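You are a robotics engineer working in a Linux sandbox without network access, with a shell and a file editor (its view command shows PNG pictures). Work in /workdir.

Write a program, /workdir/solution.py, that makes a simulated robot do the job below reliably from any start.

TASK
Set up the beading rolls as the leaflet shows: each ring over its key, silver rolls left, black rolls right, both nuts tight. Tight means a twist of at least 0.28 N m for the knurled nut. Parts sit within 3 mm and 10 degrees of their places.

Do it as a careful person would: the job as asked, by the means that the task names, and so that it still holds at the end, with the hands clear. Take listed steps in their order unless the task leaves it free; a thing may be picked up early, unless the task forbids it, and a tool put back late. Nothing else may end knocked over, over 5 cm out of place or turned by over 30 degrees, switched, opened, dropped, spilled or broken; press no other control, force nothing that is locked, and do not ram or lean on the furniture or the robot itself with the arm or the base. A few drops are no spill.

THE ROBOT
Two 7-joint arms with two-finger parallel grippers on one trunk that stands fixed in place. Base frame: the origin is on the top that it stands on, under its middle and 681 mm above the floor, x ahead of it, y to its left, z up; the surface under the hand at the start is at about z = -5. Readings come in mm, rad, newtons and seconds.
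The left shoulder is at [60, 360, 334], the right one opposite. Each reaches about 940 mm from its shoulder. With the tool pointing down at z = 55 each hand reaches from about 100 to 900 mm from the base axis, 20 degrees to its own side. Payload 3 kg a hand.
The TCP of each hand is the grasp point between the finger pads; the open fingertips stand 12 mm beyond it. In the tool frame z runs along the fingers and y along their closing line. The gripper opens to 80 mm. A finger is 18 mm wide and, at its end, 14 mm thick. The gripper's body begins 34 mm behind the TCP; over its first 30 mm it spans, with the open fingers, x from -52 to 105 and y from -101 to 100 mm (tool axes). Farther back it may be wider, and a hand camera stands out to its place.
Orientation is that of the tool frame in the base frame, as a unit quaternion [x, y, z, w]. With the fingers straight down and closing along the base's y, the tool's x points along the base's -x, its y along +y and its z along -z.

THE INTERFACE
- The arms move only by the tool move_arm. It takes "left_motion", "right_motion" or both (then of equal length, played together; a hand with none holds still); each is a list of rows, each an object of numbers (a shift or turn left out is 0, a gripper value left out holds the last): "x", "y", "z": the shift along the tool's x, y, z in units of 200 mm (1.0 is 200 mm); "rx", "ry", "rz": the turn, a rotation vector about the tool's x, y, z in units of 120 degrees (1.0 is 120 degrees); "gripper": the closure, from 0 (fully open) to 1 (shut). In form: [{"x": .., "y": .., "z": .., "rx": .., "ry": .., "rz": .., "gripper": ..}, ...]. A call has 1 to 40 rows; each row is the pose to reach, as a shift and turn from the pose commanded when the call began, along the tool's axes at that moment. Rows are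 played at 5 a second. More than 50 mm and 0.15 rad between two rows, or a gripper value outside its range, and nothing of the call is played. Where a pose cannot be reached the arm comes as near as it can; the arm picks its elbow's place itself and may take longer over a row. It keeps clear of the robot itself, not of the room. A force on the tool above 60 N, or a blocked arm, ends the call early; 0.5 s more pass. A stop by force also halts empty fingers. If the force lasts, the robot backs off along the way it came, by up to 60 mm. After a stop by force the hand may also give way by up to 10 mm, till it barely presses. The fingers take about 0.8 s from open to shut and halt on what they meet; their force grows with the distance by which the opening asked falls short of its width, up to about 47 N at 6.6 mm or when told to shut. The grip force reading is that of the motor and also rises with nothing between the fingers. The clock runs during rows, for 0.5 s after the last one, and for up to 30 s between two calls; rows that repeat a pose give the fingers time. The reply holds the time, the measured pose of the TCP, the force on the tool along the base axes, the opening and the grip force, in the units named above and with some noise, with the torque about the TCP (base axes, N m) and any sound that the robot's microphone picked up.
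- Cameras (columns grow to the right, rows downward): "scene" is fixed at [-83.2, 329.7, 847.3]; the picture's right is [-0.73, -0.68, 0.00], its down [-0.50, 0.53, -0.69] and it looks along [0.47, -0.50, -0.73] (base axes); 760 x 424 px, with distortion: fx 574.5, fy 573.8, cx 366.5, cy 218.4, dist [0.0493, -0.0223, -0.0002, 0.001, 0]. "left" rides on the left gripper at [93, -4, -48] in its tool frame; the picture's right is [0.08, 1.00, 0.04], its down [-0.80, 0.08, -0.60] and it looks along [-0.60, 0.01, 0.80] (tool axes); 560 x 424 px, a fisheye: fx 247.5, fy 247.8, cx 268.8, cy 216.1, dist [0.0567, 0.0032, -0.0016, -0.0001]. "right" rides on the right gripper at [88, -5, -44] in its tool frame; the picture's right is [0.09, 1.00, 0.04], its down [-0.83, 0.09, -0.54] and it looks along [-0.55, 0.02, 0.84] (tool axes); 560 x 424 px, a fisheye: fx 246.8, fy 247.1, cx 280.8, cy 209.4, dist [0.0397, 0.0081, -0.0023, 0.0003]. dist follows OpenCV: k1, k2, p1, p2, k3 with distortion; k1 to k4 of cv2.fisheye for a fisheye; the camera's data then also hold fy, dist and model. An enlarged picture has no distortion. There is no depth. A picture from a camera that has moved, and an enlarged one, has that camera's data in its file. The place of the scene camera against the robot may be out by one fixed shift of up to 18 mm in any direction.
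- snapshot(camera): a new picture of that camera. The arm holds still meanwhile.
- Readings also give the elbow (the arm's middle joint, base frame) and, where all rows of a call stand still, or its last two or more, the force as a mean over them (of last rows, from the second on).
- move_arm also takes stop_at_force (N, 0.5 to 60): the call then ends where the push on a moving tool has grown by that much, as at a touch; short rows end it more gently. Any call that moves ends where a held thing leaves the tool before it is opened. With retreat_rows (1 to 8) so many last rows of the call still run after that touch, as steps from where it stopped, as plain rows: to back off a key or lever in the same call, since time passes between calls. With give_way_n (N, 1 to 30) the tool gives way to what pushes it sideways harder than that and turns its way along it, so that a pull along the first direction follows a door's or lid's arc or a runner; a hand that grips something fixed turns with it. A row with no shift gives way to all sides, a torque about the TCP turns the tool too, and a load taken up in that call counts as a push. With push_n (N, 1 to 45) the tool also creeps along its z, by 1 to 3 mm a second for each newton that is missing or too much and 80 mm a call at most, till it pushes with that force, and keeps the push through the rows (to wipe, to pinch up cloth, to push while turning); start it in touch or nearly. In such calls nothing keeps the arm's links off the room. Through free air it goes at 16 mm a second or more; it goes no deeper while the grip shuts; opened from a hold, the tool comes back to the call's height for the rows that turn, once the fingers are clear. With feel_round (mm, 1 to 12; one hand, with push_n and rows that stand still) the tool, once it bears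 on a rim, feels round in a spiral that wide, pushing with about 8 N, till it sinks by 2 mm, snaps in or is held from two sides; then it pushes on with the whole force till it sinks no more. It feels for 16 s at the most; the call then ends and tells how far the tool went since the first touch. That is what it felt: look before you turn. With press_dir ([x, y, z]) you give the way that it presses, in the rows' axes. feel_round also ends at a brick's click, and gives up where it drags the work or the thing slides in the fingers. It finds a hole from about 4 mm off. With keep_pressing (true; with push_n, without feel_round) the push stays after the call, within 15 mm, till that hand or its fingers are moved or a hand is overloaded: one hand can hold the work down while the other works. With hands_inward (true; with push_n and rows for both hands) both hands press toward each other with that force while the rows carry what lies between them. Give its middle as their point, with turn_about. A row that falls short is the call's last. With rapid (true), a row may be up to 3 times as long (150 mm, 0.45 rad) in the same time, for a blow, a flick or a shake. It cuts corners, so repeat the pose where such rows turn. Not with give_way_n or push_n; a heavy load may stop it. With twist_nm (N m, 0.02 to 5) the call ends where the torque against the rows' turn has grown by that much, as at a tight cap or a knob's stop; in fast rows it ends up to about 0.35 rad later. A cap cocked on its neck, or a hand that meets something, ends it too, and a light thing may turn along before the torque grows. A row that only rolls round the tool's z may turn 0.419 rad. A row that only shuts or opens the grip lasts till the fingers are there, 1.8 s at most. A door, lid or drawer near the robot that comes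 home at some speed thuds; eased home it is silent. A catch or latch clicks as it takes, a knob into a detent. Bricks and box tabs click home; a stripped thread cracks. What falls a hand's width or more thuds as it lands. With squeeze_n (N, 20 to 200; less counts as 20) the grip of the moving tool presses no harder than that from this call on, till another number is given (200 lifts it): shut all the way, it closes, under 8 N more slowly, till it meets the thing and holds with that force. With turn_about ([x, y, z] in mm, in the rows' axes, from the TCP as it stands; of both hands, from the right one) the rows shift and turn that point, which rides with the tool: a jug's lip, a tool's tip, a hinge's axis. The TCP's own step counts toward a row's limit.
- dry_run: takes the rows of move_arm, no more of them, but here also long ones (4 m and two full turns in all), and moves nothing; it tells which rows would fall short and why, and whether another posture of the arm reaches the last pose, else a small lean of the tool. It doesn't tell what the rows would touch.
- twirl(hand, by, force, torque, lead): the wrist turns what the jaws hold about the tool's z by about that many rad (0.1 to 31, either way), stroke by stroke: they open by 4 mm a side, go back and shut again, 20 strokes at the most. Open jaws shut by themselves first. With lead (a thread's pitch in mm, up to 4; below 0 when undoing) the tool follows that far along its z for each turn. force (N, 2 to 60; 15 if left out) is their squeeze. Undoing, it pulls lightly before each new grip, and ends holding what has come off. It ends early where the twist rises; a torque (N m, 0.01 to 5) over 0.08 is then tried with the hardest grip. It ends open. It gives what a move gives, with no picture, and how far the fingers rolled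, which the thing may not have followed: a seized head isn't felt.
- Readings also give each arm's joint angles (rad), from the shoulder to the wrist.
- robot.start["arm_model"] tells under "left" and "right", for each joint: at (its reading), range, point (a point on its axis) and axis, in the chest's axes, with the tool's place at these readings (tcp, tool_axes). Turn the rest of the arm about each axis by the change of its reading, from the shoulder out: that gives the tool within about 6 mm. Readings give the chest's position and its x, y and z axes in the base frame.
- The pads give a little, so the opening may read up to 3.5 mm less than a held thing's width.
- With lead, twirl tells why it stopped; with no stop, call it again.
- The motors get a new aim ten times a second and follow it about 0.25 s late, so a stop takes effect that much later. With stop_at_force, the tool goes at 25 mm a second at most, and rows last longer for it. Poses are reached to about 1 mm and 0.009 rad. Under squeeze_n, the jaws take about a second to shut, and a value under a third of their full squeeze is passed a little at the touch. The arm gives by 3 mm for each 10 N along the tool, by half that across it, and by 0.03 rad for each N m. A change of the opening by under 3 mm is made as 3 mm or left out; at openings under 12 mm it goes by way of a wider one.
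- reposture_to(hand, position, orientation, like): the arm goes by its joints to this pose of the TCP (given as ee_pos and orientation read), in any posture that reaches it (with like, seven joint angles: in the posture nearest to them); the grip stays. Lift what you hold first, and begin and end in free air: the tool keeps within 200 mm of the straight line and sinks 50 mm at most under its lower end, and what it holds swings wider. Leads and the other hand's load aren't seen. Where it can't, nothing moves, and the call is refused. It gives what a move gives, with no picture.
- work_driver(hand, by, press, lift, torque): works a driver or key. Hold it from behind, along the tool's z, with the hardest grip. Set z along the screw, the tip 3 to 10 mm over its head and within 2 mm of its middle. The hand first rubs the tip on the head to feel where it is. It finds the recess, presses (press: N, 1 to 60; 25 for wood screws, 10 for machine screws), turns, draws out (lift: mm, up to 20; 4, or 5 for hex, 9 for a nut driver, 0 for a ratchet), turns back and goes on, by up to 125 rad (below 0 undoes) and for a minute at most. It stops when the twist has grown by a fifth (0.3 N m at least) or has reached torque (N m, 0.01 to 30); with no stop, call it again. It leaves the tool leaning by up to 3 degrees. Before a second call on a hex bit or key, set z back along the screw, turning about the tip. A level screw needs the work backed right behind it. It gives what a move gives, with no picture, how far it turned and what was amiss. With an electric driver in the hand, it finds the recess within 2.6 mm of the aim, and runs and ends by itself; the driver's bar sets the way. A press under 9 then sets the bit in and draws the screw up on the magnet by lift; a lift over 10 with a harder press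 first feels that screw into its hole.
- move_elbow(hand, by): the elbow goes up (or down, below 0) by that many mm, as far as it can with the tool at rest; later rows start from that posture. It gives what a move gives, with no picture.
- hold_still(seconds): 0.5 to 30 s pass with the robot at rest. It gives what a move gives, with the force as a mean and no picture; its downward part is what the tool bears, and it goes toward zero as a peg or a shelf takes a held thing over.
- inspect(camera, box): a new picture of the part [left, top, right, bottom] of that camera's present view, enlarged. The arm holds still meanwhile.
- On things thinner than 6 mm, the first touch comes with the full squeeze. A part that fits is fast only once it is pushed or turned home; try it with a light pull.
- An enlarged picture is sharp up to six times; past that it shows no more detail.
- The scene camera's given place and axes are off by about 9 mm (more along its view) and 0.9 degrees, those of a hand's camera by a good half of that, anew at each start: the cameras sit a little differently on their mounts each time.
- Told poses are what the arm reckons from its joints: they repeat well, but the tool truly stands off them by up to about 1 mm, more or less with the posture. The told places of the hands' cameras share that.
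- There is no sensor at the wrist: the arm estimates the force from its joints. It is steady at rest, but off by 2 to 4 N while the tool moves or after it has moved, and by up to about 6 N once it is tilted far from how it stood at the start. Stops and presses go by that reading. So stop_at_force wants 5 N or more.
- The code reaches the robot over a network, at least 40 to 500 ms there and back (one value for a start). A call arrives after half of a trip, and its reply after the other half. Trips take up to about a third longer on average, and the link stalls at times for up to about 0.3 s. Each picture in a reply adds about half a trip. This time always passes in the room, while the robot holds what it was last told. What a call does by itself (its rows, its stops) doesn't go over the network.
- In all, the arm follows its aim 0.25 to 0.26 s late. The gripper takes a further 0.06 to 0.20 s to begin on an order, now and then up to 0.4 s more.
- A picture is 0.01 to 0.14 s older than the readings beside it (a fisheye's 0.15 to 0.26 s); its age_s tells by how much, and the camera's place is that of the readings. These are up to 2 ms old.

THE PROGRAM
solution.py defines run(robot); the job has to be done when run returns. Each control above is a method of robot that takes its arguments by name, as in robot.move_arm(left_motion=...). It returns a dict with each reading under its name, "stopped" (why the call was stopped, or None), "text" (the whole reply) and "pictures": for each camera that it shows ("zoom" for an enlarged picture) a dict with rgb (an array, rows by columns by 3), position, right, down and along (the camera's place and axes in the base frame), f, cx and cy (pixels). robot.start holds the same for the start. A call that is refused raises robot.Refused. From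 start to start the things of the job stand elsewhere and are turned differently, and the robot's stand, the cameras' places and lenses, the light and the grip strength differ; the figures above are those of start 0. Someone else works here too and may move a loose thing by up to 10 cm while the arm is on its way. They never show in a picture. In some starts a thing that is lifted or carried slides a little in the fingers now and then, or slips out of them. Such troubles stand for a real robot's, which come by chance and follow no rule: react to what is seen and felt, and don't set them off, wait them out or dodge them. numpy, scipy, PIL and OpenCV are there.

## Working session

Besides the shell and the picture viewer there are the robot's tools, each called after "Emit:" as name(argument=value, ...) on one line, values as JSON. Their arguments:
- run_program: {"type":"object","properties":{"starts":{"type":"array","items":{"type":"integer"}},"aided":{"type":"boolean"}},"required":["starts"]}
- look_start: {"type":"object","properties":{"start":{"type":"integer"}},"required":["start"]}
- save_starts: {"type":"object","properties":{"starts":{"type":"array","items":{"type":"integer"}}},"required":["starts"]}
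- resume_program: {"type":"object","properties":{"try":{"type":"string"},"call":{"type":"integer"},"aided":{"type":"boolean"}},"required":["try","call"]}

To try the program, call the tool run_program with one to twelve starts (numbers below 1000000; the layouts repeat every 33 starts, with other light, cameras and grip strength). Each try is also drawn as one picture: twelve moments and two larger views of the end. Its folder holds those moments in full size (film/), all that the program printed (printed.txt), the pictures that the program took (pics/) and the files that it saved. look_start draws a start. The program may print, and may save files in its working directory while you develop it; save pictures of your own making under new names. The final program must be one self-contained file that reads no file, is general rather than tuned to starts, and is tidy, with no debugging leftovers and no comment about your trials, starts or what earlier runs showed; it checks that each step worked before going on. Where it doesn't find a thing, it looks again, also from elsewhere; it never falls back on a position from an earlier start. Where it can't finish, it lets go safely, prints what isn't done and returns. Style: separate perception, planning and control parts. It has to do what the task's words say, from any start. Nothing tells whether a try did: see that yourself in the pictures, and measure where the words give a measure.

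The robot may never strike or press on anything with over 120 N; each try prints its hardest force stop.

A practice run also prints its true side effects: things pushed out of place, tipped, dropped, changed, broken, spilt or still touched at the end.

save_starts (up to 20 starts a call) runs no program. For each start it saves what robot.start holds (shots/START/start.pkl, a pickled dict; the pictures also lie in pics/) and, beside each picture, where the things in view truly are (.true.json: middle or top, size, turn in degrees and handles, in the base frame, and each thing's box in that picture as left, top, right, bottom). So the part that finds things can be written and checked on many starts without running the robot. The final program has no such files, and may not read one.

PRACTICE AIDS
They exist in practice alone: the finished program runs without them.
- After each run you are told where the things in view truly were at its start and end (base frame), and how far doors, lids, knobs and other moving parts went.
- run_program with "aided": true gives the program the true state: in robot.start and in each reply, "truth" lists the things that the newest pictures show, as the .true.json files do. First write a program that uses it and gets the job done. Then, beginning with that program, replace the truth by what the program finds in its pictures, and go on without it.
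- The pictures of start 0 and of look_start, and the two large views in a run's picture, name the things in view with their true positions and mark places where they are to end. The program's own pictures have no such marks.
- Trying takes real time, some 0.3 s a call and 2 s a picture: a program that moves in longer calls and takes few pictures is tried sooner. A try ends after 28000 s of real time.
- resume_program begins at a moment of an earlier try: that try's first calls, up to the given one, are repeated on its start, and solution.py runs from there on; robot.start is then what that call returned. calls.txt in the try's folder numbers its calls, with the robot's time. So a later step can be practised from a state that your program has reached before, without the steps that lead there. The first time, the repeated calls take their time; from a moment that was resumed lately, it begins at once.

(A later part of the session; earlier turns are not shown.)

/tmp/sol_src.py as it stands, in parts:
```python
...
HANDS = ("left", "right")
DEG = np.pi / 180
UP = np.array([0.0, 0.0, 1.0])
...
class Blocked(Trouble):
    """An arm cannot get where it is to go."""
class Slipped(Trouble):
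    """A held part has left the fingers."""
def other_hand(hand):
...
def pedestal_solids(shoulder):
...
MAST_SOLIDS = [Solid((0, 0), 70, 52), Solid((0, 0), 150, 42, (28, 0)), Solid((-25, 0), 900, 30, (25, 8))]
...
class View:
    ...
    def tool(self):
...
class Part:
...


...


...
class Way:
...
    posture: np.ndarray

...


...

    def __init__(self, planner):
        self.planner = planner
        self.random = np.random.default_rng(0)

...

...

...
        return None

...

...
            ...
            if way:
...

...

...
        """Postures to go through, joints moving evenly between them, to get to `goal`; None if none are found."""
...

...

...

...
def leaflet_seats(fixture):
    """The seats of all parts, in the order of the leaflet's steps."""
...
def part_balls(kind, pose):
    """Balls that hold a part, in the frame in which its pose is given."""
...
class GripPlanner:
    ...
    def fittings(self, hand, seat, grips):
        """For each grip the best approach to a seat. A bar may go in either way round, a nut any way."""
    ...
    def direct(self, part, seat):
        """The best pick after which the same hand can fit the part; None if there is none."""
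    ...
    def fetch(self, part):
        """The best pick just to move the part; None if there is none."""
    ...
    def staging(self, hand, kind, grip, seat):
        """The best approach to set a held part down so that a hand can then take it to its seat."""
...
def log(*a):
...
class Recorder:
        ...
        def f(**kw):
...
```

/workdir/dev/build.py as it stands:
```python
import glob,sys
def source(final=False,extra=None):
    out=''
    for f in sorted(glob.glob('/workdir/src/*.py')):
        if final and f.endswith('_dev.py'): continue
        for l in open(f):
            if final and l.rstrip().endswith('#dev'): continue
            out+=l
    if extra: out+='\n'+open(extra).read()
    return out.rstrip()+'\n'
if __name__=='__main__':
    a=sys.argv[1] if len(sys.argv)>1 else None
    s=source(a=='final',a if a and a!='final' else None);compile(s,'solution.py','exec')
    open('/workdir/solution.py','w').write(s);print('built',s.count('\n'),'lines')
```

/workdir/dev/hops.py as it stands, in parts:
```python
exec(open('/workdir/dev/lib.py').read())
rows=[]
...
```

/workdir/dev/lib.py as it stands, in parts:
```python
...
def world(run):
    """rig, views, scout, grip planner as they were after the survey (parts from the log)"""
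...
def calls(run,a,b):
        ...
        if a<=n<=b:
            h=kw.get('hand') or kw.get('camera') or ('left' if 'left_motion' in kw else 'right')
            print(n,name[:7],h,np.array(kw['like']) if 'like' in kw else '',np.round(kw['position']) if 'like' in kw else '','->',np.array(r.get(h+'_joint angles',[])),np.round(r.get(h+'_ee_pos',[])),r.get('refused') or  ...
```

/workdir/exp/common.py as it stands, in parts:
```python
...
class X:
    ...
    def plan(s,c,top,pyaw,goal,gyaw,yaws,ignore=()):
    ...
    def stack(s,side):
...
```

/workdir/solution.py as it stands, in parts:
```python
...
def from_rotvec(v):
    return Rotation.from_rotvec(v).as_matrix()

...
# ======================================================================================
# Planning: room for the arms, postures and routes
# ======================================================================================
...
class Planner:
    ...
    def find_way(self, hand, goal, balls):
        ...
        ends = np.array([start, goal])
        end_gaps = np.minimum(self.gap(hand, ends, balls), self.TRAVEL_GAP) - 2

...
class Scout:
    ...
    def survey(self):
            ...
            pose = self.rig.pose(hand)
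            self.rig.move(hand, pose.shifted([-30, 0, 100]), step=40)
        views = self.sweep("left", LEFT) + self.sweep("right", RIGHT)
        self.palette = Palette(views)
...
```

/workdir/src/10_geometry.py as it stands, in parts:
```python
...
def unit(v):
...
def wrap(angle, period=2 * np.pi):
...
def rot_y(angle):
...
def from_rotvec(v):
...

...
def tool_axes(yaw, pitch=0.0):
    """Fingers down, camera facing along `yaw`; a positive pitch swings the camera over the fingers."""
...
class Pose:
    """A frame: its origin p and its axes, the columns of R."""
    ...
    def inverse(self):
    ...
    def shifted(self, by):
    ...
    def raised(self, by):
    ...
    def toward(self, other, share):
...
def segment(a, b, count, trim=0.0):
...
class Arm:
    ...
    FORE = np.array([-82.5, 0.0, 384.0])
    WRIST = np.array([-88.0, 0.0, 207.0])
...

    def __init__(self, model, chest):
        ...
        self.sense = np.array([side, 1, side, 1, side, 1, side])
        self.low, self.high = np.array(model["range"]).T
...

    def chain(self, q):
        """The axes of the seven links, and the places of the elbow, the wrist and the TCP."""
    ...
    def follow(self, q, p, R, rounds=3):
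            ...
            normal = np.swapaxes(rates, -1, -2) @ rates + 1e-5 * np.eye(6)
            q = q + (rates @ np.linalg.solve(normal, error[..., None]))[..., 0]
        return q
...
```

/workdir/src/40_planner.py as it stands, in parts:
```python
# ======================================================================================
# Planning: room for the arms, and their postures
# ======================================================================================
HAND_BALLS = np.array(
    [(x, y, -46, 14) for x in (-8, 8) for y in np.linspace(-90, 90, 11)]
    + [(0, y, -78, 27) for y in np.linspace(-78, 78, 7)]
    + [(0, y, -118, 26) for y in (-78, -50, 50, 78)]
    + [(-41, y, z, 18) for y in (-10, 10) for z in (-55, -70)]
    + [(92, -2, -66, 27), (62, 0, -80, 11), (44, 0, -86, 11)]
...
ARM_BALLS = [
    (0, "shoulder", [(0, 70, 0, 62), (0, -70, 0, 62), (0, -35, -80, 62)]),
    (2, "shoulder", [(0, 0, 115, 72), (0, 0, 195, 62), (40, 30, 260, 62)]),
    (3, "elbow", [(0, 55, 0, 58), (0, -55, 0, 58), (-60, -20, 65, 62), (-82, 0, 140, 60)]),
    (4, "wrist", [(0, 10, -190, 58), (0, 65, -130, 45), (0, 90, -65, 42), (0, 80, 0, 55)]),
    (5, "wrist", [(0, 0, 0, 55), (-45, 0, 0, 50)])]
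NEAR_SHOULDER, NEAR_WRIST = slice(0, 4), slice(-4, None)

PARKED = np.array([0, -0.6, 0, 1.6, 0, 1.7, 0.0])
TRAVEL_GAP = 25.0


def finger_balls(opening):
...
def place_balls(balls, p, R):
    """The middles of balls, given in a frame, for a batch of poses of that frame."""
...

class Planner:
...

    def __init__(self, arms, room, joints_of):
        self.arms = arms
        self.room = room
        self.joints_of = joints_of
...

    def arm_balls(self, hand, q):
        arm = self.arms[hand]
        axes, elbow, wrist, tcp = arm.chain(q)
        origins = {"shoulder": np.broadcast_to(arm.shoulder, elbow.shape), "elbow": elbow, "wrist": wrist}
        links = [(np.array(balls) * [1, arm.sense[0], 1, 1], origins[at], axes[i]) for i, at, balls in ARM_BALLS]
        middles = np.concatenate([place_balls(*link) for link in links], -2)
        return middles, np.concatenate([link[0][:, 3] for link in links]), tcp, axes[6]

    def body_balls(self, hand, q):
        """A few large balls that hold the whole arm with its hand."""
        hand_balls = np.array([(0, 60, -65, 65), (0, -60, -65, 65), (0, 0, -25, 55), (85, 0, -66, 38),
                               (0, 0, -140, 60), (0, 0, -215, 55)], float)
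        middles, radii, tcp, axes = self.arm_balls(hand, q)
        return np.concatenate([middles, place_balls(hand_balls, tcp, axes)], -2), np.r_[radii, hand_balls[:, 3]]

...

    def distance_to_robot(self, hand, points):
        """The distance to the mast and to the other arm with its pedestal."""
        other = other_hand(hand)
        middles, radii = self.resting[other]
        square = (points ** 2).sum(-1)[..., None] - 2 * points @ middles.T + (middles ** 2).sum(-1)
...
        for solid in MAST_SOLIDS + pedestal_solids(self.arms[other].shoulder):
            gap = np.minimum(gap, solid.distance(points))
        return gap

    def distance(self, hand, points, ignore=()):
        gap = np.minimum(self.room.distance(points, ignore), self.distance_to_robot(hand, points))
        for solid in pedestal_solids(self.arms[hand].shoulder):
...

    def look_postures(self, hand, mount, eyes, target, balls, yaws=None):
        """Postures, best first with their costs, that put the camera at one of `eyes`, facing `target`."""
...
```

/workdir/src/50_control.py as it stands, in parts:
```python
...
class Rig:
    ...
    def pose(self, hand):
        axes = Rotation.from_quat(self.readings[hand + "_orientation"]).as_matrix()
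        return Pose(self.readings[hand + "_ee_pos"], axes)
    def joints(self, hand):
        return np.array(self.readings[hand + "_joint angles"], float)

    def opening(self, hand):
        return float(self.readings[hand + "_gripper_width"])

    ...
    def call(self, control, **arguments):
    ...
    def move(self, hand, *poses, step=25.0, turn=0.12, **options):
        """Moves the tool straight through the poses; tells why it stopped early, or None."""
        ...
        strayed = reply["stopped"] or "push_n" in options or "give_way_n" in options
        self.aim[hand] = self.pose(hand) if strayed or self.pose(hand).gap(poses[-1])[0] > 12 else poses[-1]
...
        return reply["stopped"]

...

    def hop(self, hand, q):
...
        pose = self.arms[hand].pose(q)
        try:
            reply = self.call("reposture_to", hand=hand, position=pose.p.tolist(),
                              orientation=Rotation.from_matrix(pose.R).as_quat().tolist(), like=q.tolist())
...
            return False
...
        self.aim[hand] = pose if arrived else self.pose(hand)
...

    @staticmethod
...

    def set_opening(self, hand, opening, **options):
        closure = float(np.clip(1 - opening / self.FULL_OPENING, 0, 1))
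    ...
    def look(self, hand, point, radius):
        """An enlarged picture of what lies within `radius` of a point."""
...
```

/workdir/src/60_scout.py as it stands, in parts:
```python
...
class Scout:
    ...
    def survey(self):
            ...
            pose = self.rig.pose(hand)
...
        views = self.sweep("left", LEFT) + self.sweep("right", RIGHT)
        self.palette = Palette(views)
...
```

```bash
cd /workdir
python3 - <<'E'
p='/workdir/src/40_planner.py';s=open(p).read()
a=s.index('class Planner');b=s.index('    def look_postures')
s=s[:a]+'''class Planner:
    """Chooses postures that keep an arm off the room, the other arm and itself."""

    def __init__(self, arms, room, joints_of):
        self.arms = arms
        self.room = room
        self.joints_of = joints_of
        self.resting = {hand: self.body_balls(hand, joints_of(hand)) for hand in HANDS}

    def arm_balls(self, hand, q):
        arm = self.arms[hand]
        axes, elbow, wrist, tcp = arm.chain(q)
        origins = {"shoulder": np.broadcast_to(arm.shoulder, elbow.shape), "elbow": elbow, "wrist": wrist}
        links = [(np.array(balls) * [1, arm.sense[0], 1, 1], origins[at], axes[i]) for i, at, balls in ARM_BALLS]
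        middles = np.concatenate([place_balls(*link) for link in links], -2)
        return middles, np.concatenate([link[0][:, 3] for link in links]), tcp, axes[6]

    def body_balls(self, hand, q):
        """A few large balls that hold the whole arm with its hand."""
        hand_balls = np.array([(0, 60, -65, 65), (0, -60, -65, 65), (0, 0, -25, 55), (85, 0, -66, 38),
                               (0, 0, -140, 60), (0, 0, -215, 55)], float)
        middles, radii, tcp, axes = self.arm_balls(hand, q)
        return np.concatenate([middles, place_balls(hand_balls, tcp, axes)], -2), np.r_[radii, hand_balls[:, 3]]

    def note_resting(self, hand):
        """Notes the posture in which an arm waits while the other one works."""
        self.resting[hand] = self.body_balls(hand, self.joints_of(hand))

    def distance_to_robot(self, hand, points):
        """The distance to the mast and to the other arm with its pedestal."""
        other = other_hand(hand)
        middles, radii = self.resting[other]
        square = (points ** 2).sum(-1)[..., None] - 2 * points @ middles.T + (middles ** 2).sum(-1)
        gap = (np.sqrt(np.maximum(square, 0)) - radii).min(-1) - 10
        for solid in MAST_SOLIDS + pedestal_solids(self.arms[other].shoulder):
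            gap = np.minimum(gap, solid.distance(points))
        return gap

    def distance(self, hand, points, ignore=()):
        gap = np.minimum(self.room.distance(points, ignore), self.distance_to_robot(hand, points))
        for solid in pedestal_solids(self.arms[hand].shoulder):
            gap = np.minimum(gap, solid.distance(points))
        return gap

    def tool_gap(self, hand, p, R, balls, ignore=()):
        """The room round balls that ride with the tool, for a batch of tool poses."""
        return (self.distance(hand, place_balls(balls, p, R), ignore) - balls[:, 3]).min(-1)

    def arm_gap(self, hand, q):
        """The room round the links of an arm, and between its hand and its shoulder."""
        middles, radii, tcp, axes = self.arm_balls(hand, q.reshape(-1, 7))
        outer = np.minimum(self.room.distance(middles[:, 4:]), self.distance_to_robot(hand, middles[:, 4:]))
        wrist = self.distance(hand, middles[:, NEAR_WRIST]) - radii[NEAR_WRIST]
        far = np.concatenate([middles[:, NEAR_WRIST], place_balls(HAND_BALLS[22:], tcp, axes)], 1)
        far_radii = np.r_[radii[NEAR_WRIST], HAND_BALLS[22:, 3]]
        own = np.linalg.norm(far[:, :, None] - middles[:, None, NEAR_SHOULDER], axis=-1)
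        own = (own - far_radii[:, None] - radii[NEAR_SHOULDER]).min((1, 2))
        return np.minimum.reduce([(outer - radii[4:]).min(-1), wrist.min(-1), own + 10]).reshape(q.shape[:-1])

    def posture_cost(self, hand, q, then=()):
        """How awkward postures are, with those in the poses `then` that follow; infinite if they won't do."""
        arm = self.arms[hand]
        strain, gap, slack = arm.strain(q), self.arm_gap(hand, q), arm.slack(q)
        for p, R in then:
            q = arm.follow(q, p, R)
            missed = np.linalg.norm(arm.chain(q)[3] - p, axis=-1) > 1
            strain, gap = np.maximum(strain, arm.strain(q)), np.minimum(gap, self.arm_gap(hand, q))
            slack = np.where(missed, -1, np.minimum(slack, arm.slack(q)))
        return np.where((gap > 8) & (slack > 0.04), strain + 4 * np.exp(-np.maximum(gap, 0) / 20), np.inf)

    def best_postures(self, hand, p, R, then=()):
        """For each pose the best posture from which the straight moves `then` can follow, and its cost."""
        arm = self.arms[hand]
        best, cost = np.zeros((len(p), 7)), np.full(len(p), np.inf)
        q, index = arm.postures(p, R, samples=72 if len(p) > 20 else 240)
        if not len(q):
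            return best, cost
        order = np.lexsort((arm.strain(q), index))
        q, index = q[order], index[order]
        rank = np.arange(len(q)) - np.searchsorted(index, index)
        tried = np.isin(rank, (0, 1, 3, 7, 12, 18, 26, 36)) if len(p) > 20 else rank % 2 == 0
        q, index = q[tried], index[tried]
        each = self.posture_cost(hand, q, [(next_p[index], next_R[index]) for next_p, next_R in then])
        for i in np.argsort(-each):
            best[index[i]], cost[index[i]] = q[i], each[i]
        return best, cost

'''+s[b:]
s=s.replace('self.TRAVEL_GAP','TRAVEL_GAP').replace('''PARKED = np.array([0, -0.6, 0, 1.6, 0, 1.7, 0.0])
''','''PARKED = np.array([0, -0.6, 0, 1.6, 0, 1.7, 0.0])
TRAVEL_GAP = 25.0
''').replace("Planning: room for the arms, postures and routes","Planning: room for the arms, and their postures")
open(p,'w').write(s)
p='/workdir/src/10_geometry.py';s=open(p).read()
s=s.replace('''        self.low, self.high = np.array(model["range"]).T
''','''        self.low, self.high = np.array(model["range"]).T
        self.low[3] = max(self.low[3], self.LEAST_BEND)
''').replace('''    WRIST = np.array([-88.0, 0.0, 207.0])
''','''    WRIST = np.array([-88.0, 0.0, 207.0])
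    LEAST_BEND = 0.65
''').replace('''    return Rotation.from_rotvec(v).as_matrix()''','''    return Rotation.from_rotvec(np.reshape(v, (-1, 3))).as_matrix().reshape(np.shape(v) + (3,))''')
open(p,'w').write(s)
E
cat > src/42_router.py <<'E'

# ======================================================================================
# Planning: ways through the room
# ======================================================================================

ALOFT = 430.0  # with the tool this high an arm is over all things and may change its posture freely


def pose_numbers(pose):
    """A tool pose as place, lean from the vertical and yaw, so that it can be turned either way round."""
    back = -pose.R[:, 2]
    lean = unit(np.cross(UP, back)) * np.arccos(np.clip(back[2], -1, 1))
    return np.r_[pose.p, lean[:2], Pose(R=from_rotvec(-lean) @ pose.R @ rot_y(np.pi)).yaw]


def poses_of(numbers):
    return numbers[..., :3], from_rotvec(numbers[..., 3:] * [1, 1, 0]) @ tool_axes(numbers[..., 5])


def leg_lengths(corners):
    """The lengths between corners, a turn counting as 250 mm for each rad."""
    legs = np.diff(corners, axis=-2)
    return np.maximum(np.linalg.norm(legs[..., :3], axis=-1), 250 * np.linalg.norm(legs[..., 3:], axis=-1))


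@dataclass
class Way:
    """Straight tool moves through four corners (pose numbers), and the posture in which they end."""
    corners: np.ndarray
    posture: np.ndarray

    def poses(self, step):
        counts = np.ceil(leg_lengths(self.corners) / step - 0.02).astype(int)
        legs = [np.linspace(a, b, count + 1)[1:] for a, b, count in zip(self.corners, self.corners[1:], counts)]
        return [Pose(*poses_of(numbers)) for numbers in np.concatenate(legs)]


class Router:
    """Finds ways of straight tool moves near the bench, and joint routes between postures aloft."""

    def __init__(self, planner):
        self.planner = planner
        self.random = np.random.default_rng(0)

    def best_way(self, hand, q, corners, balls, then=(), limit=np.inf, gap=TRAVEL_GAP):
        """The best of several ways from q that is free and ends in a posture that costs less than `limit`."""
        planner, arm = self.planner, self.planner.arms[hand]
        legs = [np.linspace(corners[:, i], corners[:, i + 1], count, False, axis=1) for i, count in enumerate((9, 22, 9))]
        numbers = np.concatenate(legs + [corners[:, 3:]], 1)
        p, R = poses_of(numbers)
        postures = [np.tile(q, (len(p), 1))]
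        for i in range(1, p.shape[1]):
            postures.append(arm.follow(postures[-1], p[:, i], R[:, i], rounds=2))
        postures = np.stack(postures, 1)
        sound = ((arm.slack(postures).min(1) > min(0.04, arm.slack(q) - 0.005))
                 & (np.abs(np.diff(postures, axis=1)).max((1, 2)) < 0.4)
                 & (np.linalg.norm(arm.chain(postures)[3] - p, axis=-1).max(1) < 2))
        ending = planner.posture_cost(hand, postures[:, -1], [(pose.p, pose.R) for pose in then])
        cost = ending + 0.3 * arm.strain(postures).max(1) + (leg_lengths(corners).sum(1) + p[..., 2].mean(1)) / 400
        gone = np.pad(np.cumsum(leg_lengths(numbers), 1), ((0, 0), (1, 0)))
        for i in sorted(np.flatnonzero(sound & (ending < limit)), key=cost.__getitem__):
            leeway = 0.25 * np.maximum(np.array([gone[i], gone[i, -1] - gone[i]]) - 40, 0) - 2

            def enough(room):
                return (room >= np.minimum((room[[0, -1], None] + leeway).min(0), gap)).all()

            if enough(planner.tool_gap(hand, p[i], R[i], balls)) and enough(planner.arm_gap(hand, postures[i])):
                return Way(corners[i], postures[i, -1])
        return None

    def scattered(self, starts, ends, spread):
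        """Ways from starts to ends with two corners at random between them."""
        count = len(starts)
        shares = self.random.uniform(0, 1, (count, 2, 3)) ** 3 * 0.7
        shares = np.repeat(np.abs(shares - [[0], [1]]), (3, 2, 1), axis=2)
        inner = starts[:, None] + shares * (ends - starts)[:, None]
        inner += self.random.normal(0, spread, inner.shape) * self.random.uniform(0, 1, (count, 2, 1)) * [1, 1, 0, 0.002, 0.002, 0.004]
        lowest = np.maximum(starts[:, 2], ends[:, 2])[:, None]
        level = lowest + self.random.uniform(0, 1, (count, 1)) ** 2 * np.maximum(ALOFT + 50 - lowest, 0)
        inner[..., 2] += (level - inner[..., 2]) * np.minimum(self.random.uniform(0, 1.6, (count, 2)), 1)
        return np.concatenate([starts[:, None], inner, ends[:, None]], 1)

    def way_to(self, hand, q, start, goal, balls, then=(), limit=np.inf):
        """A way from the posture q, with the tool at `start`, to a tool pose; None if none is found."""
        a, b = pose_numbers(start), pose_numbers(goal)
        turn = wrap(b[5] - a[5])
        ends = np.array([np.r_[b[:5], a[5] + t] for t in (turn, turn, turn - np.copysign(2 * np.pi, turn))] * 25)
        for spread, gap in ((0, TRAVEL_GAP), (80, TRAVEL_GAP), (150, TRAVEL_GAP), (100, 15), (180, 15)):
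            corners = self.scattered(np.tile(a, (len(ends), 1)), ends, spread)
            corners[0] = a, a, ends[0], ends[0]
            way = self.best_way(hand, q, corners, balls, then, limit, gap)
            if way:
                return way
        return None

    def way_up(self, hand, q, start, balls):
        """A way from the posture q, with the tool at `start`, to any pose aloft; None if none is found."""
        starts = np.tile(pose_numbers(start), (75, 1))
        middle = np.r_[self.planner.arms[hand].shoulder[:2] * [1, 0.6] + [360, 0], ALOFT, 0, 0, 0]
        for spread, gap in ((0, TRAVEL_GAP), (80, TRAVEL_GAP), (150, TRAVEL_GAP), (100, 15), (180, 15), (60, 6), (150, 6)):
            ends = starts + (middle - starts) * self.random.uniform(0, 1, (len(starts), 1)) * [1, 1, 0, 1, 1, 0]
            ends += self.random.normal(0, spread, ends.shape) * [0.5, 0.5, 0, 0, 0, 0.005]
            ends[:, 2] = ALOFT + 10
            way = self.best_way(hand, q, self.scattered(starts, ends, spread), balls, gap=gap)
            if way and self.planner.tool_gap(hand, *poses_of(way.corners[-1]), balls) > TRAVEL_GAP:
                return way
        return None

    def route_aloft(self, hand, start, goal, balls, roundabout=False):
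        """Postures to go through, joints moving evenly between them, to get to `goal`; None if none are found."""
        arm = self.planner.arms[hand]

        def room(q):
            axes, _, _, tcp = arm.chain(q)
            gap = np.minimum(self.planner.arm_gap(hand, q), self.planner.tool_gap(hand, tcp, axes[6], balls))
            return np.minimum(gap, tcp[:, 2] - ALOFT + 60)

        wanted = min(room(np.array([start, goal])).min(), TRAVEL_GAP) - 2
        for attempt in range(int(roundabout), 120):
            blend = self.random.dirichlet([1, 1, 1], 7).T * [start, goal, PARKED]
            via = np.clip(blend.sum(0) + self.random.normal(0, attempt / 200, 7), arm.low + 0.1, arm.high - 0.1)
            stops = [start, via, goal] if attempt else [start, goal]
            if all(room(np.linspace(a, b, 50)).min() >= wanted for a, b in zip(stops, stops[1:])):
                return [q for a, b in zip(stops, stops[1:]) for q in self.nearly_straight(arm, a, b)]
        return None

    def nearly_straight(self, arm, a, b):
        """Splits a joint move till the tool keeps near a straight line in each piece, as reposture_to wants."""
        tcp = arm.chain(np.linspace(a, b, 21))[3]
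        stray = np.linalg.norm(tcp[:, None] - segment(tcp[0], tcp[-1], 21), axis=-1).min(1).max()
        if stray < 150 and tcp[:, 2].min() > min(tcp[0, 2], tcp[-1, 2]) - 30:
            return [b]
        return self.nearly_straight(arm, a, (a + b) / 2) + self.nearly_straight(arm, (a + b) / 2, b)

E
cat > src/54_mover.py <<'E'

class Mover:
    """Takes the arms through the room, one at a time, while the other waits high up."""

    def __init__(self, rig, planner):
        self.rig = rig
        self.planner = planner
        self.router = Router(planner)
        self.loads = {hand: np.zeros((0, 4)) for hand in HANDS}

    def balls(self, hand):
        return np.concatenate([HAND_BALLS, finger_balls(self.rig.opening(hand)), self.loads[hand]])

    def follow(self, hand, way):
        """Moves along a way, more slowly with a load; tells whether the tool got to its end."""
        step = 25.0 if len(self.loads[hand]) else 35.0
        poses = way.poses(step)
        for first in range(0, len(poses), 36):
            piece = poses[first:first + 36]
            stopped = self.rig.move(hand, *piece, step=49, turn=0.149)
            if stopped or not self.rig.is_at(hand, piece[-1]):
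                log('WAY FAILED', hand, stopped, self.rig.pose(hand).gap(piece[-1])) #dev
                return False
        log('way', hand, len(poses), way.corners[:, :3].round().astype(int).tolist(), 'off', np.abs(self.rig.joints(hand) - way.posture).max(), self.rig.joints(hand)) #dev
        return True

    def rise(self, hand):
        for _ in range(4):
            if self.rig.pose(hand).p[2] > ALOFT:
                return
            way = self.router.way_up(hand, self.rig.joints(hand), self.rig.aim[hand], self.balls(hand))
            if way:
                self.follow(hand, way)
            else:
                self.rig.move(hand, self.rig.aim[hand].raised(40), stop_at_force=12)
        if self.rig.pose(hand).p[2] < ALOFT:
            raise Blocked(f"the {hand} arm found no way up")

    def change_posture(self, hand, goal):
        """Goes by the joints to a posture aloft."""
        self.rise(hand)
        for attempt in range(4):
            route = self.router.route_aloft(hand, self.rig.joints(hand), goal, self.balls(hand), attempt > 1)
            if route and all(self.rig.hop(hand, q) for q in route) and np.abs(self.rig.joints(hand) - goal).max() < 0.25:
                log('hop', hand, len(route), np.abs(self.rig.joints(hand) - goal).max(), goal) #dev
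                return
        raise Blocked(f"the {hand} arm cannot change its posture")

    def park(self, hand):
        if np.abs(self.rig.joints(hand) - PARKED).max() > 0.25:
            self.change_posture(hand, PARKED)
        self.planner.note_resting(hand)

    def travel(self, hand, posture, then=()):
        """Takes the tool to where it is in a posture, in that or another one from which the moves `then` can follow."""
        rig, router, balls = self.rig, self.router, self.balls(hand)
        self.park(other_hand(hand))
        goal = rig.arms[hand].pose(posture)
        if goal.p[2] > ALOFT:
            return self.change_posture(hand, posture)
        planned = self.planner.posture_cost(hand, posture[None], [(pose.p, pose.R) for pose in then])[0]
        limit = planned + (5.0 if len(self.loads[hand]) else 1.0)
        for _ in range(4):
            way = router.way_to(hand, rig.joints(hand), rig.aim[hand], goal, balls, then, limit)
            if way is None:
                back = router.way_up(hand, posture, goal, balls)
                if back:
                    self.change_posture(hand, back.posture)
                    way = router.best_way(hand, rig.joints(hand), back.corners[None, ::-1], balls, then, gap=6)
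            if way and self.follow(hand, way):
                return None
            limit = np.inf
        raise Blocked(f"the {hand} arm found no way")

    def approach(self, plan):
        hover = self.rig.arms[plan.hand].pose(plan.posture)
        self.travel(plan.hand, plan.posture, [hover.toward(plan.tool, 0.5), plan.tool])

    def look_from(self, eyes, target, radius, hands=HANDS, yaws=None):
        """A view of what lies round a target from one of these places; None if no arm gets there."""
        options = [(cost, hand, q) for hand in hands for cost, q in self.planner.look_postures(
            hand, self.rig.cameras[hand].mount, np.array(eyes, float), target, self.balls(hand), yaws)[:2]]
        for _, hand, q in sorted(options, key=lambda option: option[0]):
            try:
                self.travel(hand, q)
                return self.rig.look(hand, target, radius)
            except Blocked:
                continue
        return None

E
python3 - <<'E'
p='/workdir/src/50_control.py';s=open(p).read()
a=s.index('    def hop');b=s.index('    def set_opening')
s=s[:a]+'''    def is_at(self, hand, pose):
        distance, angle = self.pose(hand).gap(pose)
        return distance < 4 and angle < 0.04

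    def hop(self, hand, q):
        """Goes to a posture with the joints moving evenly; tells whether the tool got there."""
        pose = self.arms[hand].pose(q)
        try:
            reply = self.call("reposture_to", hand=hand, position=pose.p.tolist(),
                              orientation=Rotation.from_matrix(pose.R).as_quat().tolist(), like=q.tolist())
        except self.robot.Refused:
            return False
        arrived = not reply["stopped"] and self.is_at(hand, pose)
        self.aim[hand] = pose if arrived else self.pose(hand)
        self.check_hold(reply)
        return arrived

    @staticmethod
    def check_hold(reply):
        if "left the tool" in (reply["stopped"] or ""):
            raise Slipped("the part slipped out of the fingers")

'''+s[b:]
s=s.replace('''else poses[-1]
        return reply["stopped"]''','''else poses[-1]
        self.check_hold(reply)
        return reply["stopped"]''')
open(p,'w').write(s)
p='/workdir/src/60_scout.py';s=open(p).read()
s=s.replace('''            self.rig.move(hand, pose.shifted([-30, 0, 100]), step=40)
''','''            self.rig.move(hand, pose.shifted([-30, 0, max(ALOFT + 30 - pose.p[2], 30)]), step=40)
            self.mover.planner.note_resting(hand)
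''')
open(p,'w').write(s)
E
cat > dev/t6.py <<'E'
exec(open('/workdir/dev/lib.py').read())
import time
class Fake:
    """kinematic stand-in for travel tests"""
    class Refused(Exception): pass
    def __init__(s,rig): s.rig=rig;s.hops=s.rows=0
    def rep(s,h,q):
        P=s.rig.arms[h].pose(q);return {h+'_joint angles':q,h+'_ee_pos':P.p,h+'_orientation':Rotation.from_matrix(P.R).as_quat(),'stopped':None}
    def reposture_to(s,hand,like,**k): s.hops+=1;return s.rep(hand,np.array(like))
    def move_arm(s,**k):
        h='left' if 'left_motion' in k else 'right';q=s.rig.joints(h);last=s.rig.aim[h]
        for w in k[h+'_motion']:
            s.rows+=1;d=np.array([w.get(a,0) for a in('x','y','z','rx','ry','rz')])*([200]*3+[120*DEG]*3);P=s.rig.aim[h]@Pose(d[:3],from_rotvec(d[3:]))
            for f in(.5,1): T=last.toward(P,f);q=s.rig.arms[h].follow(q,T.p,T.R)
            last=P
        return s.rep(h,q)
for run in sys.argv[1:]:
    rig,V,sc,gp=world(run);mv=sc.mover;room=sc.room;f=rig.robot=Fake(rig);seats=leaflet_seats(sc.fixture)
    for h in HANDS: rig.hop(h,PARKED);mv.park(h);rig.readings[h+'_gripper_width']=55
    for seat in seats:
        part=next((p for p in room.loose if p.kind==seat.kind),None) or next(p for p in room.loose if p.kind.family==seat.kind.family);t=time.time();a=gp.direct(part,seat);d=a is not None;a=a or gp.fetch(part)
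        out=f'{seat.name:26s} {part.pose.p[:2].round()} direct {d} '
        if a:
            try:
                f.hops=f.rows=0;mv.approach(a);out+=f'{a.hand} cost {a.cost:.1f} go: hops {f.hops} rows {f.rows} ';room.loose.remove(part);grip=part.pose.inverse()@a.tool
                mv.loads[a.hand]=part_balls(part.kind,grip.inverse());b=gp.fittings(a.hand,seat,[grip])[0] if d else gp.staging(a.hand,part.kind,grip,seat)
                f.hops=f.rows=0;mv.approach(b);out+=f'carry: hops {f.hops} rows {f.rows} {"" if d else b.tool.p.round()}'
            except Exception as e: out+=repr(e)
            mv.loads[a.hand]=np.zeros((0,4))
        if part in room.loose: room.loose.remove(part)
        room.mounted.append(Part(seat.kind,seat.pose));print(out,'%.1fs'%(time.time()-t))
E
python3 dev/t6.py 012_start8 012_start28
```

```text
left long spacer           [ 309. -263.] direct False right cost 2.1 go: hops 0 rows 22 AttributeError("'NoneType' object has no attribute 'hand'") 7.8s
right long spacer          [ 445. -401.] direct True right cost 6.2 go: hops 0 rows 19 carry: hops 0 rows 41  0.5s
left triple ridged roll    [ 227. -284.] direct False right cost 4.0 go: hops 0 rows 25 AttributeError("'NoneType' object has no attribute 'hand'") 8.7s
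right triple grooved roll  [ 257. -124.] direct True right cost 5.3 go: hops 1 rows 25 carry: hops 0 rows 28  0.6s
left short spacer          [ 557. -119.] direct False right cost 0.5 go: hops 0 rows 17 AttributeError("'NoneType' object has no attribute 'hand'") 8.8s
right short spacer         [ 288. -605.] direct True right cost 4.7 go: hops 0 rows 23 carry: hops 0 rows 12  0.7s
left twin ridged roll      [ 162. -649.] direct True right cost 8.5 go: hops 3 rows 21 Blocked('the right arm found no way') 2.9s
right twin grooved roll    [ 259. -703.] direct True right cost 3.0 go: hops 2 rows 12 carry: hops 0 rows 33  1.3s
left brass bush            [ 371. -145.] direct False right cost 0.6 go: hops 0 rows 14 AttributeError("'NoneType' object has no attribute 'hand'") 10.3s
right brass bush           [ 474. -841.] direct True right cost 2.7 go: hops 0 rows 30 carry: hops 0 rows 18  0.3s
steady bridge              [ 184. -813.] direct True right cost 3.4 go: hops 0 rows 18 carry: hops 1 rows 28  0.5s
left knurled nut           [ 457. -158.] direct True right cost 5.3 go: hops 0 rows 14 carry: hops 0 rows 25  0.6s
right knurled nut          [ 397. -644.] direct True right cost 3.2 go: hops 1 rows 20 carry: hops 0 rows 10  0.9s
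rim guide                  [ 158. -192.] direct True right cost 1.0 go: hops 0 rows 18 carry: hops 0 rows 30  0.5s
left long spacer           [ 405. -224.] direct True right cost 1.4 go: hops 0 rows 23 carry: hops 0 rows 15  0.6s
right long spacer          [427. 278.] direct True right cost 1.9 go: hops 0 rows 9 carry: hops 0 rows 54  0.5s
left triple ridged roll    [ 235. -394.] direct False Blocked('the right arm found no way') 3.8s
right triple grooved roll  [331. 208.] direct True right cost 1.2 go: hops 0 rows 10 carry: hops 0 rows 14  0.4s
left short spacer          [ 251. -127.] direct True Blocked('the right arm found no way') 2.1s
right short spacer         [374. -71.] direct True right cost 2.6 go: hops 0 rows 16 carry: hops 0 rows 13  0.5s
left twin ridged roll      [378. 114.] direct True right cost 3.0 go: hops 0 rows 12 carry: hops 0 rows 33  0.5s
right twin grooved roll    [359.  25.] direct False right cost 4.4 go: hops 0 rows 9 carry: hops 0 rows 9 [343. 242.  20.] 4.4s
left brass bush            [ 272. -217.] direct True Blocked('the right arm found no way') 1.9s
right brass bush           [147. -14.] direct True right cost 3.8 go: hops 3 rows 25 carry: hops 0 rows 29  2.8s
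steady bridge              [ 132. -207.] direct False  0.3s
left knurled nut           [ 478. -311.] direct True right cost 1.1 go: hops 0 rows 14 carry: hops 0 rows 20  1.0s
right knurled nut          [222. 222.] direct True right cost 1.2 go: hops 0 rows 15 carry: hops 0 rows 17  1.0s
rim guide                  [ 17. 127.] direct False  0.4s
```

```bash
cd /workdir && sed -i 's/q = q + (rates @ np.linalg.solve(normal, error\[..., None\]))\[..., 0\]/q = q + self.sense * (rates @ np.linalg.solve(normal, error[..., None]))[..., 0]/' src/10_geometry.py && python3 dev/t6.py 012_start8 012_start28 012_start1
```

```text
left long spacer           [ 309. -263.] direct False left cost 0.8 go: hops 0 rows 27 AttributeError("'NoneType' object has no attribute 'hand'") 6.4s
right long spacer          [ 445. -401.] direct True right cost 6.2 go: hops 1 rows 37 carry: hops 0 rows 43  0.5s
left triple ridged roll    [ 227. -284.] direct False left cost 1.5 go: hops 1 rows 36 AttributeError("'NoneType' object has no attribute 'hand'") 5.3s
right triple grooved roll  [ 257. -124.] direct True right cost 5.3 go: hops 2 rows 26 carry: hops 0 rows 36  0.6s
left short spacer          [ 557. -119.] direct False left cost 0.5 go: hops 1 rows 33 AttributeError("'NoneType' object has no attribute 'hand'") 7.5s
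right short spacer         [ 288. -605.] direct True right cost 4.8 go: hops 1 rows 44 carry: hops 0 rows 12  0.8s
left twin ridged roll      [ 162. -649.] direct True right cost 8.5 go: hops 4 rows 20 Blocked('the right arm found no way') 2.9s
right twin grooved roll    [ 259. -703.] direct True right cost 3.0 go: hops 4 rows 12 carry: hops 0 rows 33  1.2s
left brass bush            [ 371. -145.] direct False left cost 0.3 go: hops 1 rows 42 AttributeError("'NoneType' object has no attribute 'hand'") 8.7s
right brass bush           [ 474. -841.] direct True right cost 2.6 go: hops 1 rows 37 carry: hops 0 rows 17  0.4s
steady bridge              [ 184. -813.] direct True right cost 3.4 go: hops 0 rows 16 carry: hops 0 rows 31  0.3s
left knurled nut           [ 457. -158.] direct True right cost 5.3 go: hops 0 rows 13 carry: hops 0 rows 30  0.6s
right knurled nut          [ 397. -644.] direct True right cost 3.2 go: hops 1 rows 20 carry: hops 0 rows 11  1.0s
rim guide                  [ 158. -192.] direct True right cost 1.0 go: hops 0 rows 16 carry: hops 0 rows 28  0.5s
left long spacer           [ 405. -224.] direct True right cost 1.4 go: hops 0 rows 23 carry: hops 0 rows 15  0.6s
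right long spacer          [427. 278.] direct True left cost 1.7 go: hops 1 rows 30 carry: hops 0 rows 22  0.5s
left triple ridged roll    [ 235. -394.] direct False left cost 4.0 go: hops 0 rows 23 carry: hops 0 rows 57 [ 360. -300.   17.] 2.3s
right triple grooved roll  [331. 208.] direct True right cost 1.1 go: hops 1 rows 38 carry: hops 0 rows 14  0.5s
left short spacer          [ 251. -127.] direct True left cost 2.8 go: hops 1 rows 36 carry: hops 0 rows 13  0.7s
right short spacer         [374. -71.] direct True right cost 2.3 go: hops 1 rows 34 carry: hops 0 rows 12  0.5s
left twin ridged roll      [378. 114.] direct True left cost 2.6 go: hops 1 rows 32 carry: hops 0 rows 34  0.5s
right twin grooved roll    [359.  25.] direct False left cost 4.3 go: hops 0 rows 8 carry: hops 0 rows 27 [ 377. -220.   20.] 4.4s
left brass bush            [ 272. -217.] direct True left cost 1.0 go: hops 0 rows 5 carry: hops 0 rows 18  0.4s
right brass bush           [147. -14.] direct True right cost 3.5 go: hops 3 rows 38 carry: hops 0 rows 43  1.1s
steady bridge              [ 132. -207.] direct False left cost 5.6 go: hops 2 rows 44 carry: hops 0 rows 4 [ 253. -219.   14.] 4.0s
left knurled nut           [ 478. -311.] direct True right cost 0.9 go: hops 1 rows 34 carry: hops 0 rows 18  0.9s
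right knurled nut          [222. 222.] direct True right cost 1.1 go: hops 0 rows 8 carry: hops 0 rows 16  0.9s
rim guide                  [ 17. 127.] direct False Blocked('the left arm found no way') 2.3s
left long spacer           [ 171. -461.] direct False right cost 5.7 go: hops 0 rows 22 carry: hops 0 rows 54 [541. 317.  23.] 3.6s
right long spacer          [174.  33.] direct True left cost 2.5 go: hops 1 rows 40 carry: hops 0 rows 22  1.0s
left triple ridged roll    [ 389. -437.] direct True right cost 3.8 go: hops 2 rows 19 carry: hops 0 rows 27  0.6s
right triple grooved roll  [485.  29.] direct False left cost 2.2 go: hops 1 rows 30 carry: hops 0 rows 21 [580. 220.  23.] 2.0s
left short spacer          [323.  94.] direct True left cost 1.9 go: hops 0 rows 37 carry: hops 0 rows 25  0.4s
right short spacer         [ 172. -322.] direct False left cost 6.9 go: hops 1 rows 29 carry: hops 0 rows 42 [540. 320.  14.] 5.7s
left twin ridged roll      [323. -23.] direct True left cost 0.9 go: hops 0 rows 12 carry: hops 0 rows 29  0.4s
right twin grooved roll    [ 274. -490.] direct True Blocked('the right arm found no way') 2.0s
left brass bush            [249. -42.] direct True left cost 0.8 go: hops 0 rows 24 carry: hops 0 rows 15  0.4s
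right brass bush           [ 497. -594.] direct True right cost 3.3 go: hops 1 rows 37 carry: hops 0 rows 44  0.6s
steady bridge              [ 417. -663.] direct True right cost 2.6 go: hops 0 rows 13 carry: hops 0 rows 23  0.3s
left knurled nut           [ 365. -509.] direct True right cost 2.7 go: hops 0 rows 13 carry: hops 0 rows 20  0.7s
right knurled nut          [ 119. -113.] direct True left cost 2.7 go: hops 3 rows 19 carry: hops 0 rows 47  1.8s
rim guide                  [424. 195.] direct False right cost 0.2 go: hops 1 rows 35 carry: hops 0 rows 6 [340. 100.  28.] 2.3s
```

```bash
cd /workdir && cat > dev/t5.py <<'E'
exec(open('/workdir/dev/lib.py').read())
rig,V,sc,gp=world('012_start8');pl=gp.planner
for h in HANDS: pl.resting[h]=pl.body_balls(h,PARKED)
for h in HANDS:
  arm=rig.arms[h]
  for z in (132,220):
    q,_=arm.postures(np.array([[343,-413,z]],float),tool_axes(np.array([0.5])),240);o=np.argsort(arm.strain(q));print(h,z,len(q))
    m,r,tcp,ax=pl.arm_balls(h,q)
    for i in o[::max(len(o)//7,1)]: print('  ',q[i],'strain %.1f gap %.0f room %.0f robot %.0f'%(arm.strain(q[i]),pl.arm_gap(h,q[i]),(sc.room.distance(m[i,4:])-r[4:]).min(),(pl.distance_to_robot(h,m[i,4:])-r[4:]).min()))
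E
python3 dev/t5.py
```

```text
left 132 0
left 220 0
right 132 82
   [ 0.87 -1.05 -1.43  2.96 -1.33  1.08  0.16] strain 2.8 gap -20 room 216 robot 370
   [-1.16 -0.78  1.32  2.98  1.16  0.83 -1.44] strain 2.9 gap 15 room 163 robot 15
   [-1.03 -0.58  1.14  3.    0.97  0.65 -1.32] strain 3.1 gap 58 room 177 robot 62
   [-2.31  0.88  1.77  2.97 -1.23  0.92  0.11] strain 3.7 gap -14 room 217 robot 365
   [-2.46  0.6   1.97  3.   -1.    0.67 -0.03] strain 4.5 gap 10 room 220 robot 329
   [-1.13  0.22  1.06  2.54  2.76 -0.52 -3.38] strain 5.9 gap 75 room 75 robot 304
   [ 1.97 -0.23 -2.03  2.55  2.71 -0.53 -3.34] strain 6.8 gap 73 room 73 robot 308
   [ 2.07 -0.2  -2.15  2.54  2.8  -0.52 -3.43] strain 8.2 gap 78 room 78 robot 300
right 220 117
   [ 0.76 -1.19 -1.08  2.92 -1.01  1.3   0.06] strain 1.9 gap 31 room 243 robot 361
   [-1.03 -1.05  0.98  2.94  0.9   1.16 -1.35] strain 2.0 gap -21 room 203 robot -21
   [ 0.38 -0.82 -0.69  2.98 -0.61  0.94 -0.25] strain 2.1 gap 82 room 248 robot 313
   [-0.58 -0.74  0.48  3.    0.42  0.87 -0.99] strain 2.3 gap 94 room 241 robot 94
   [ 1.88  1.43 -1.97  2.9   1.15  1.53 -1.54] strain 3.3 gap -36 room 183 robot -36
   [ 1.82  1.57 -1.94  2.89  1.21  1.66 -1.59] strain 3.7 gap -39 room 178 robot -39
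   [ 1.78  1.66 -1.93  2.88  1.25  1.74 -1.61] strain 4.5 gap -33 room 176 robot -33
   [-2.79  0.8   2.49  2.98 -0.57  0.93 -0.27] strain 6.8 gap 86 room 248 robot 308
```

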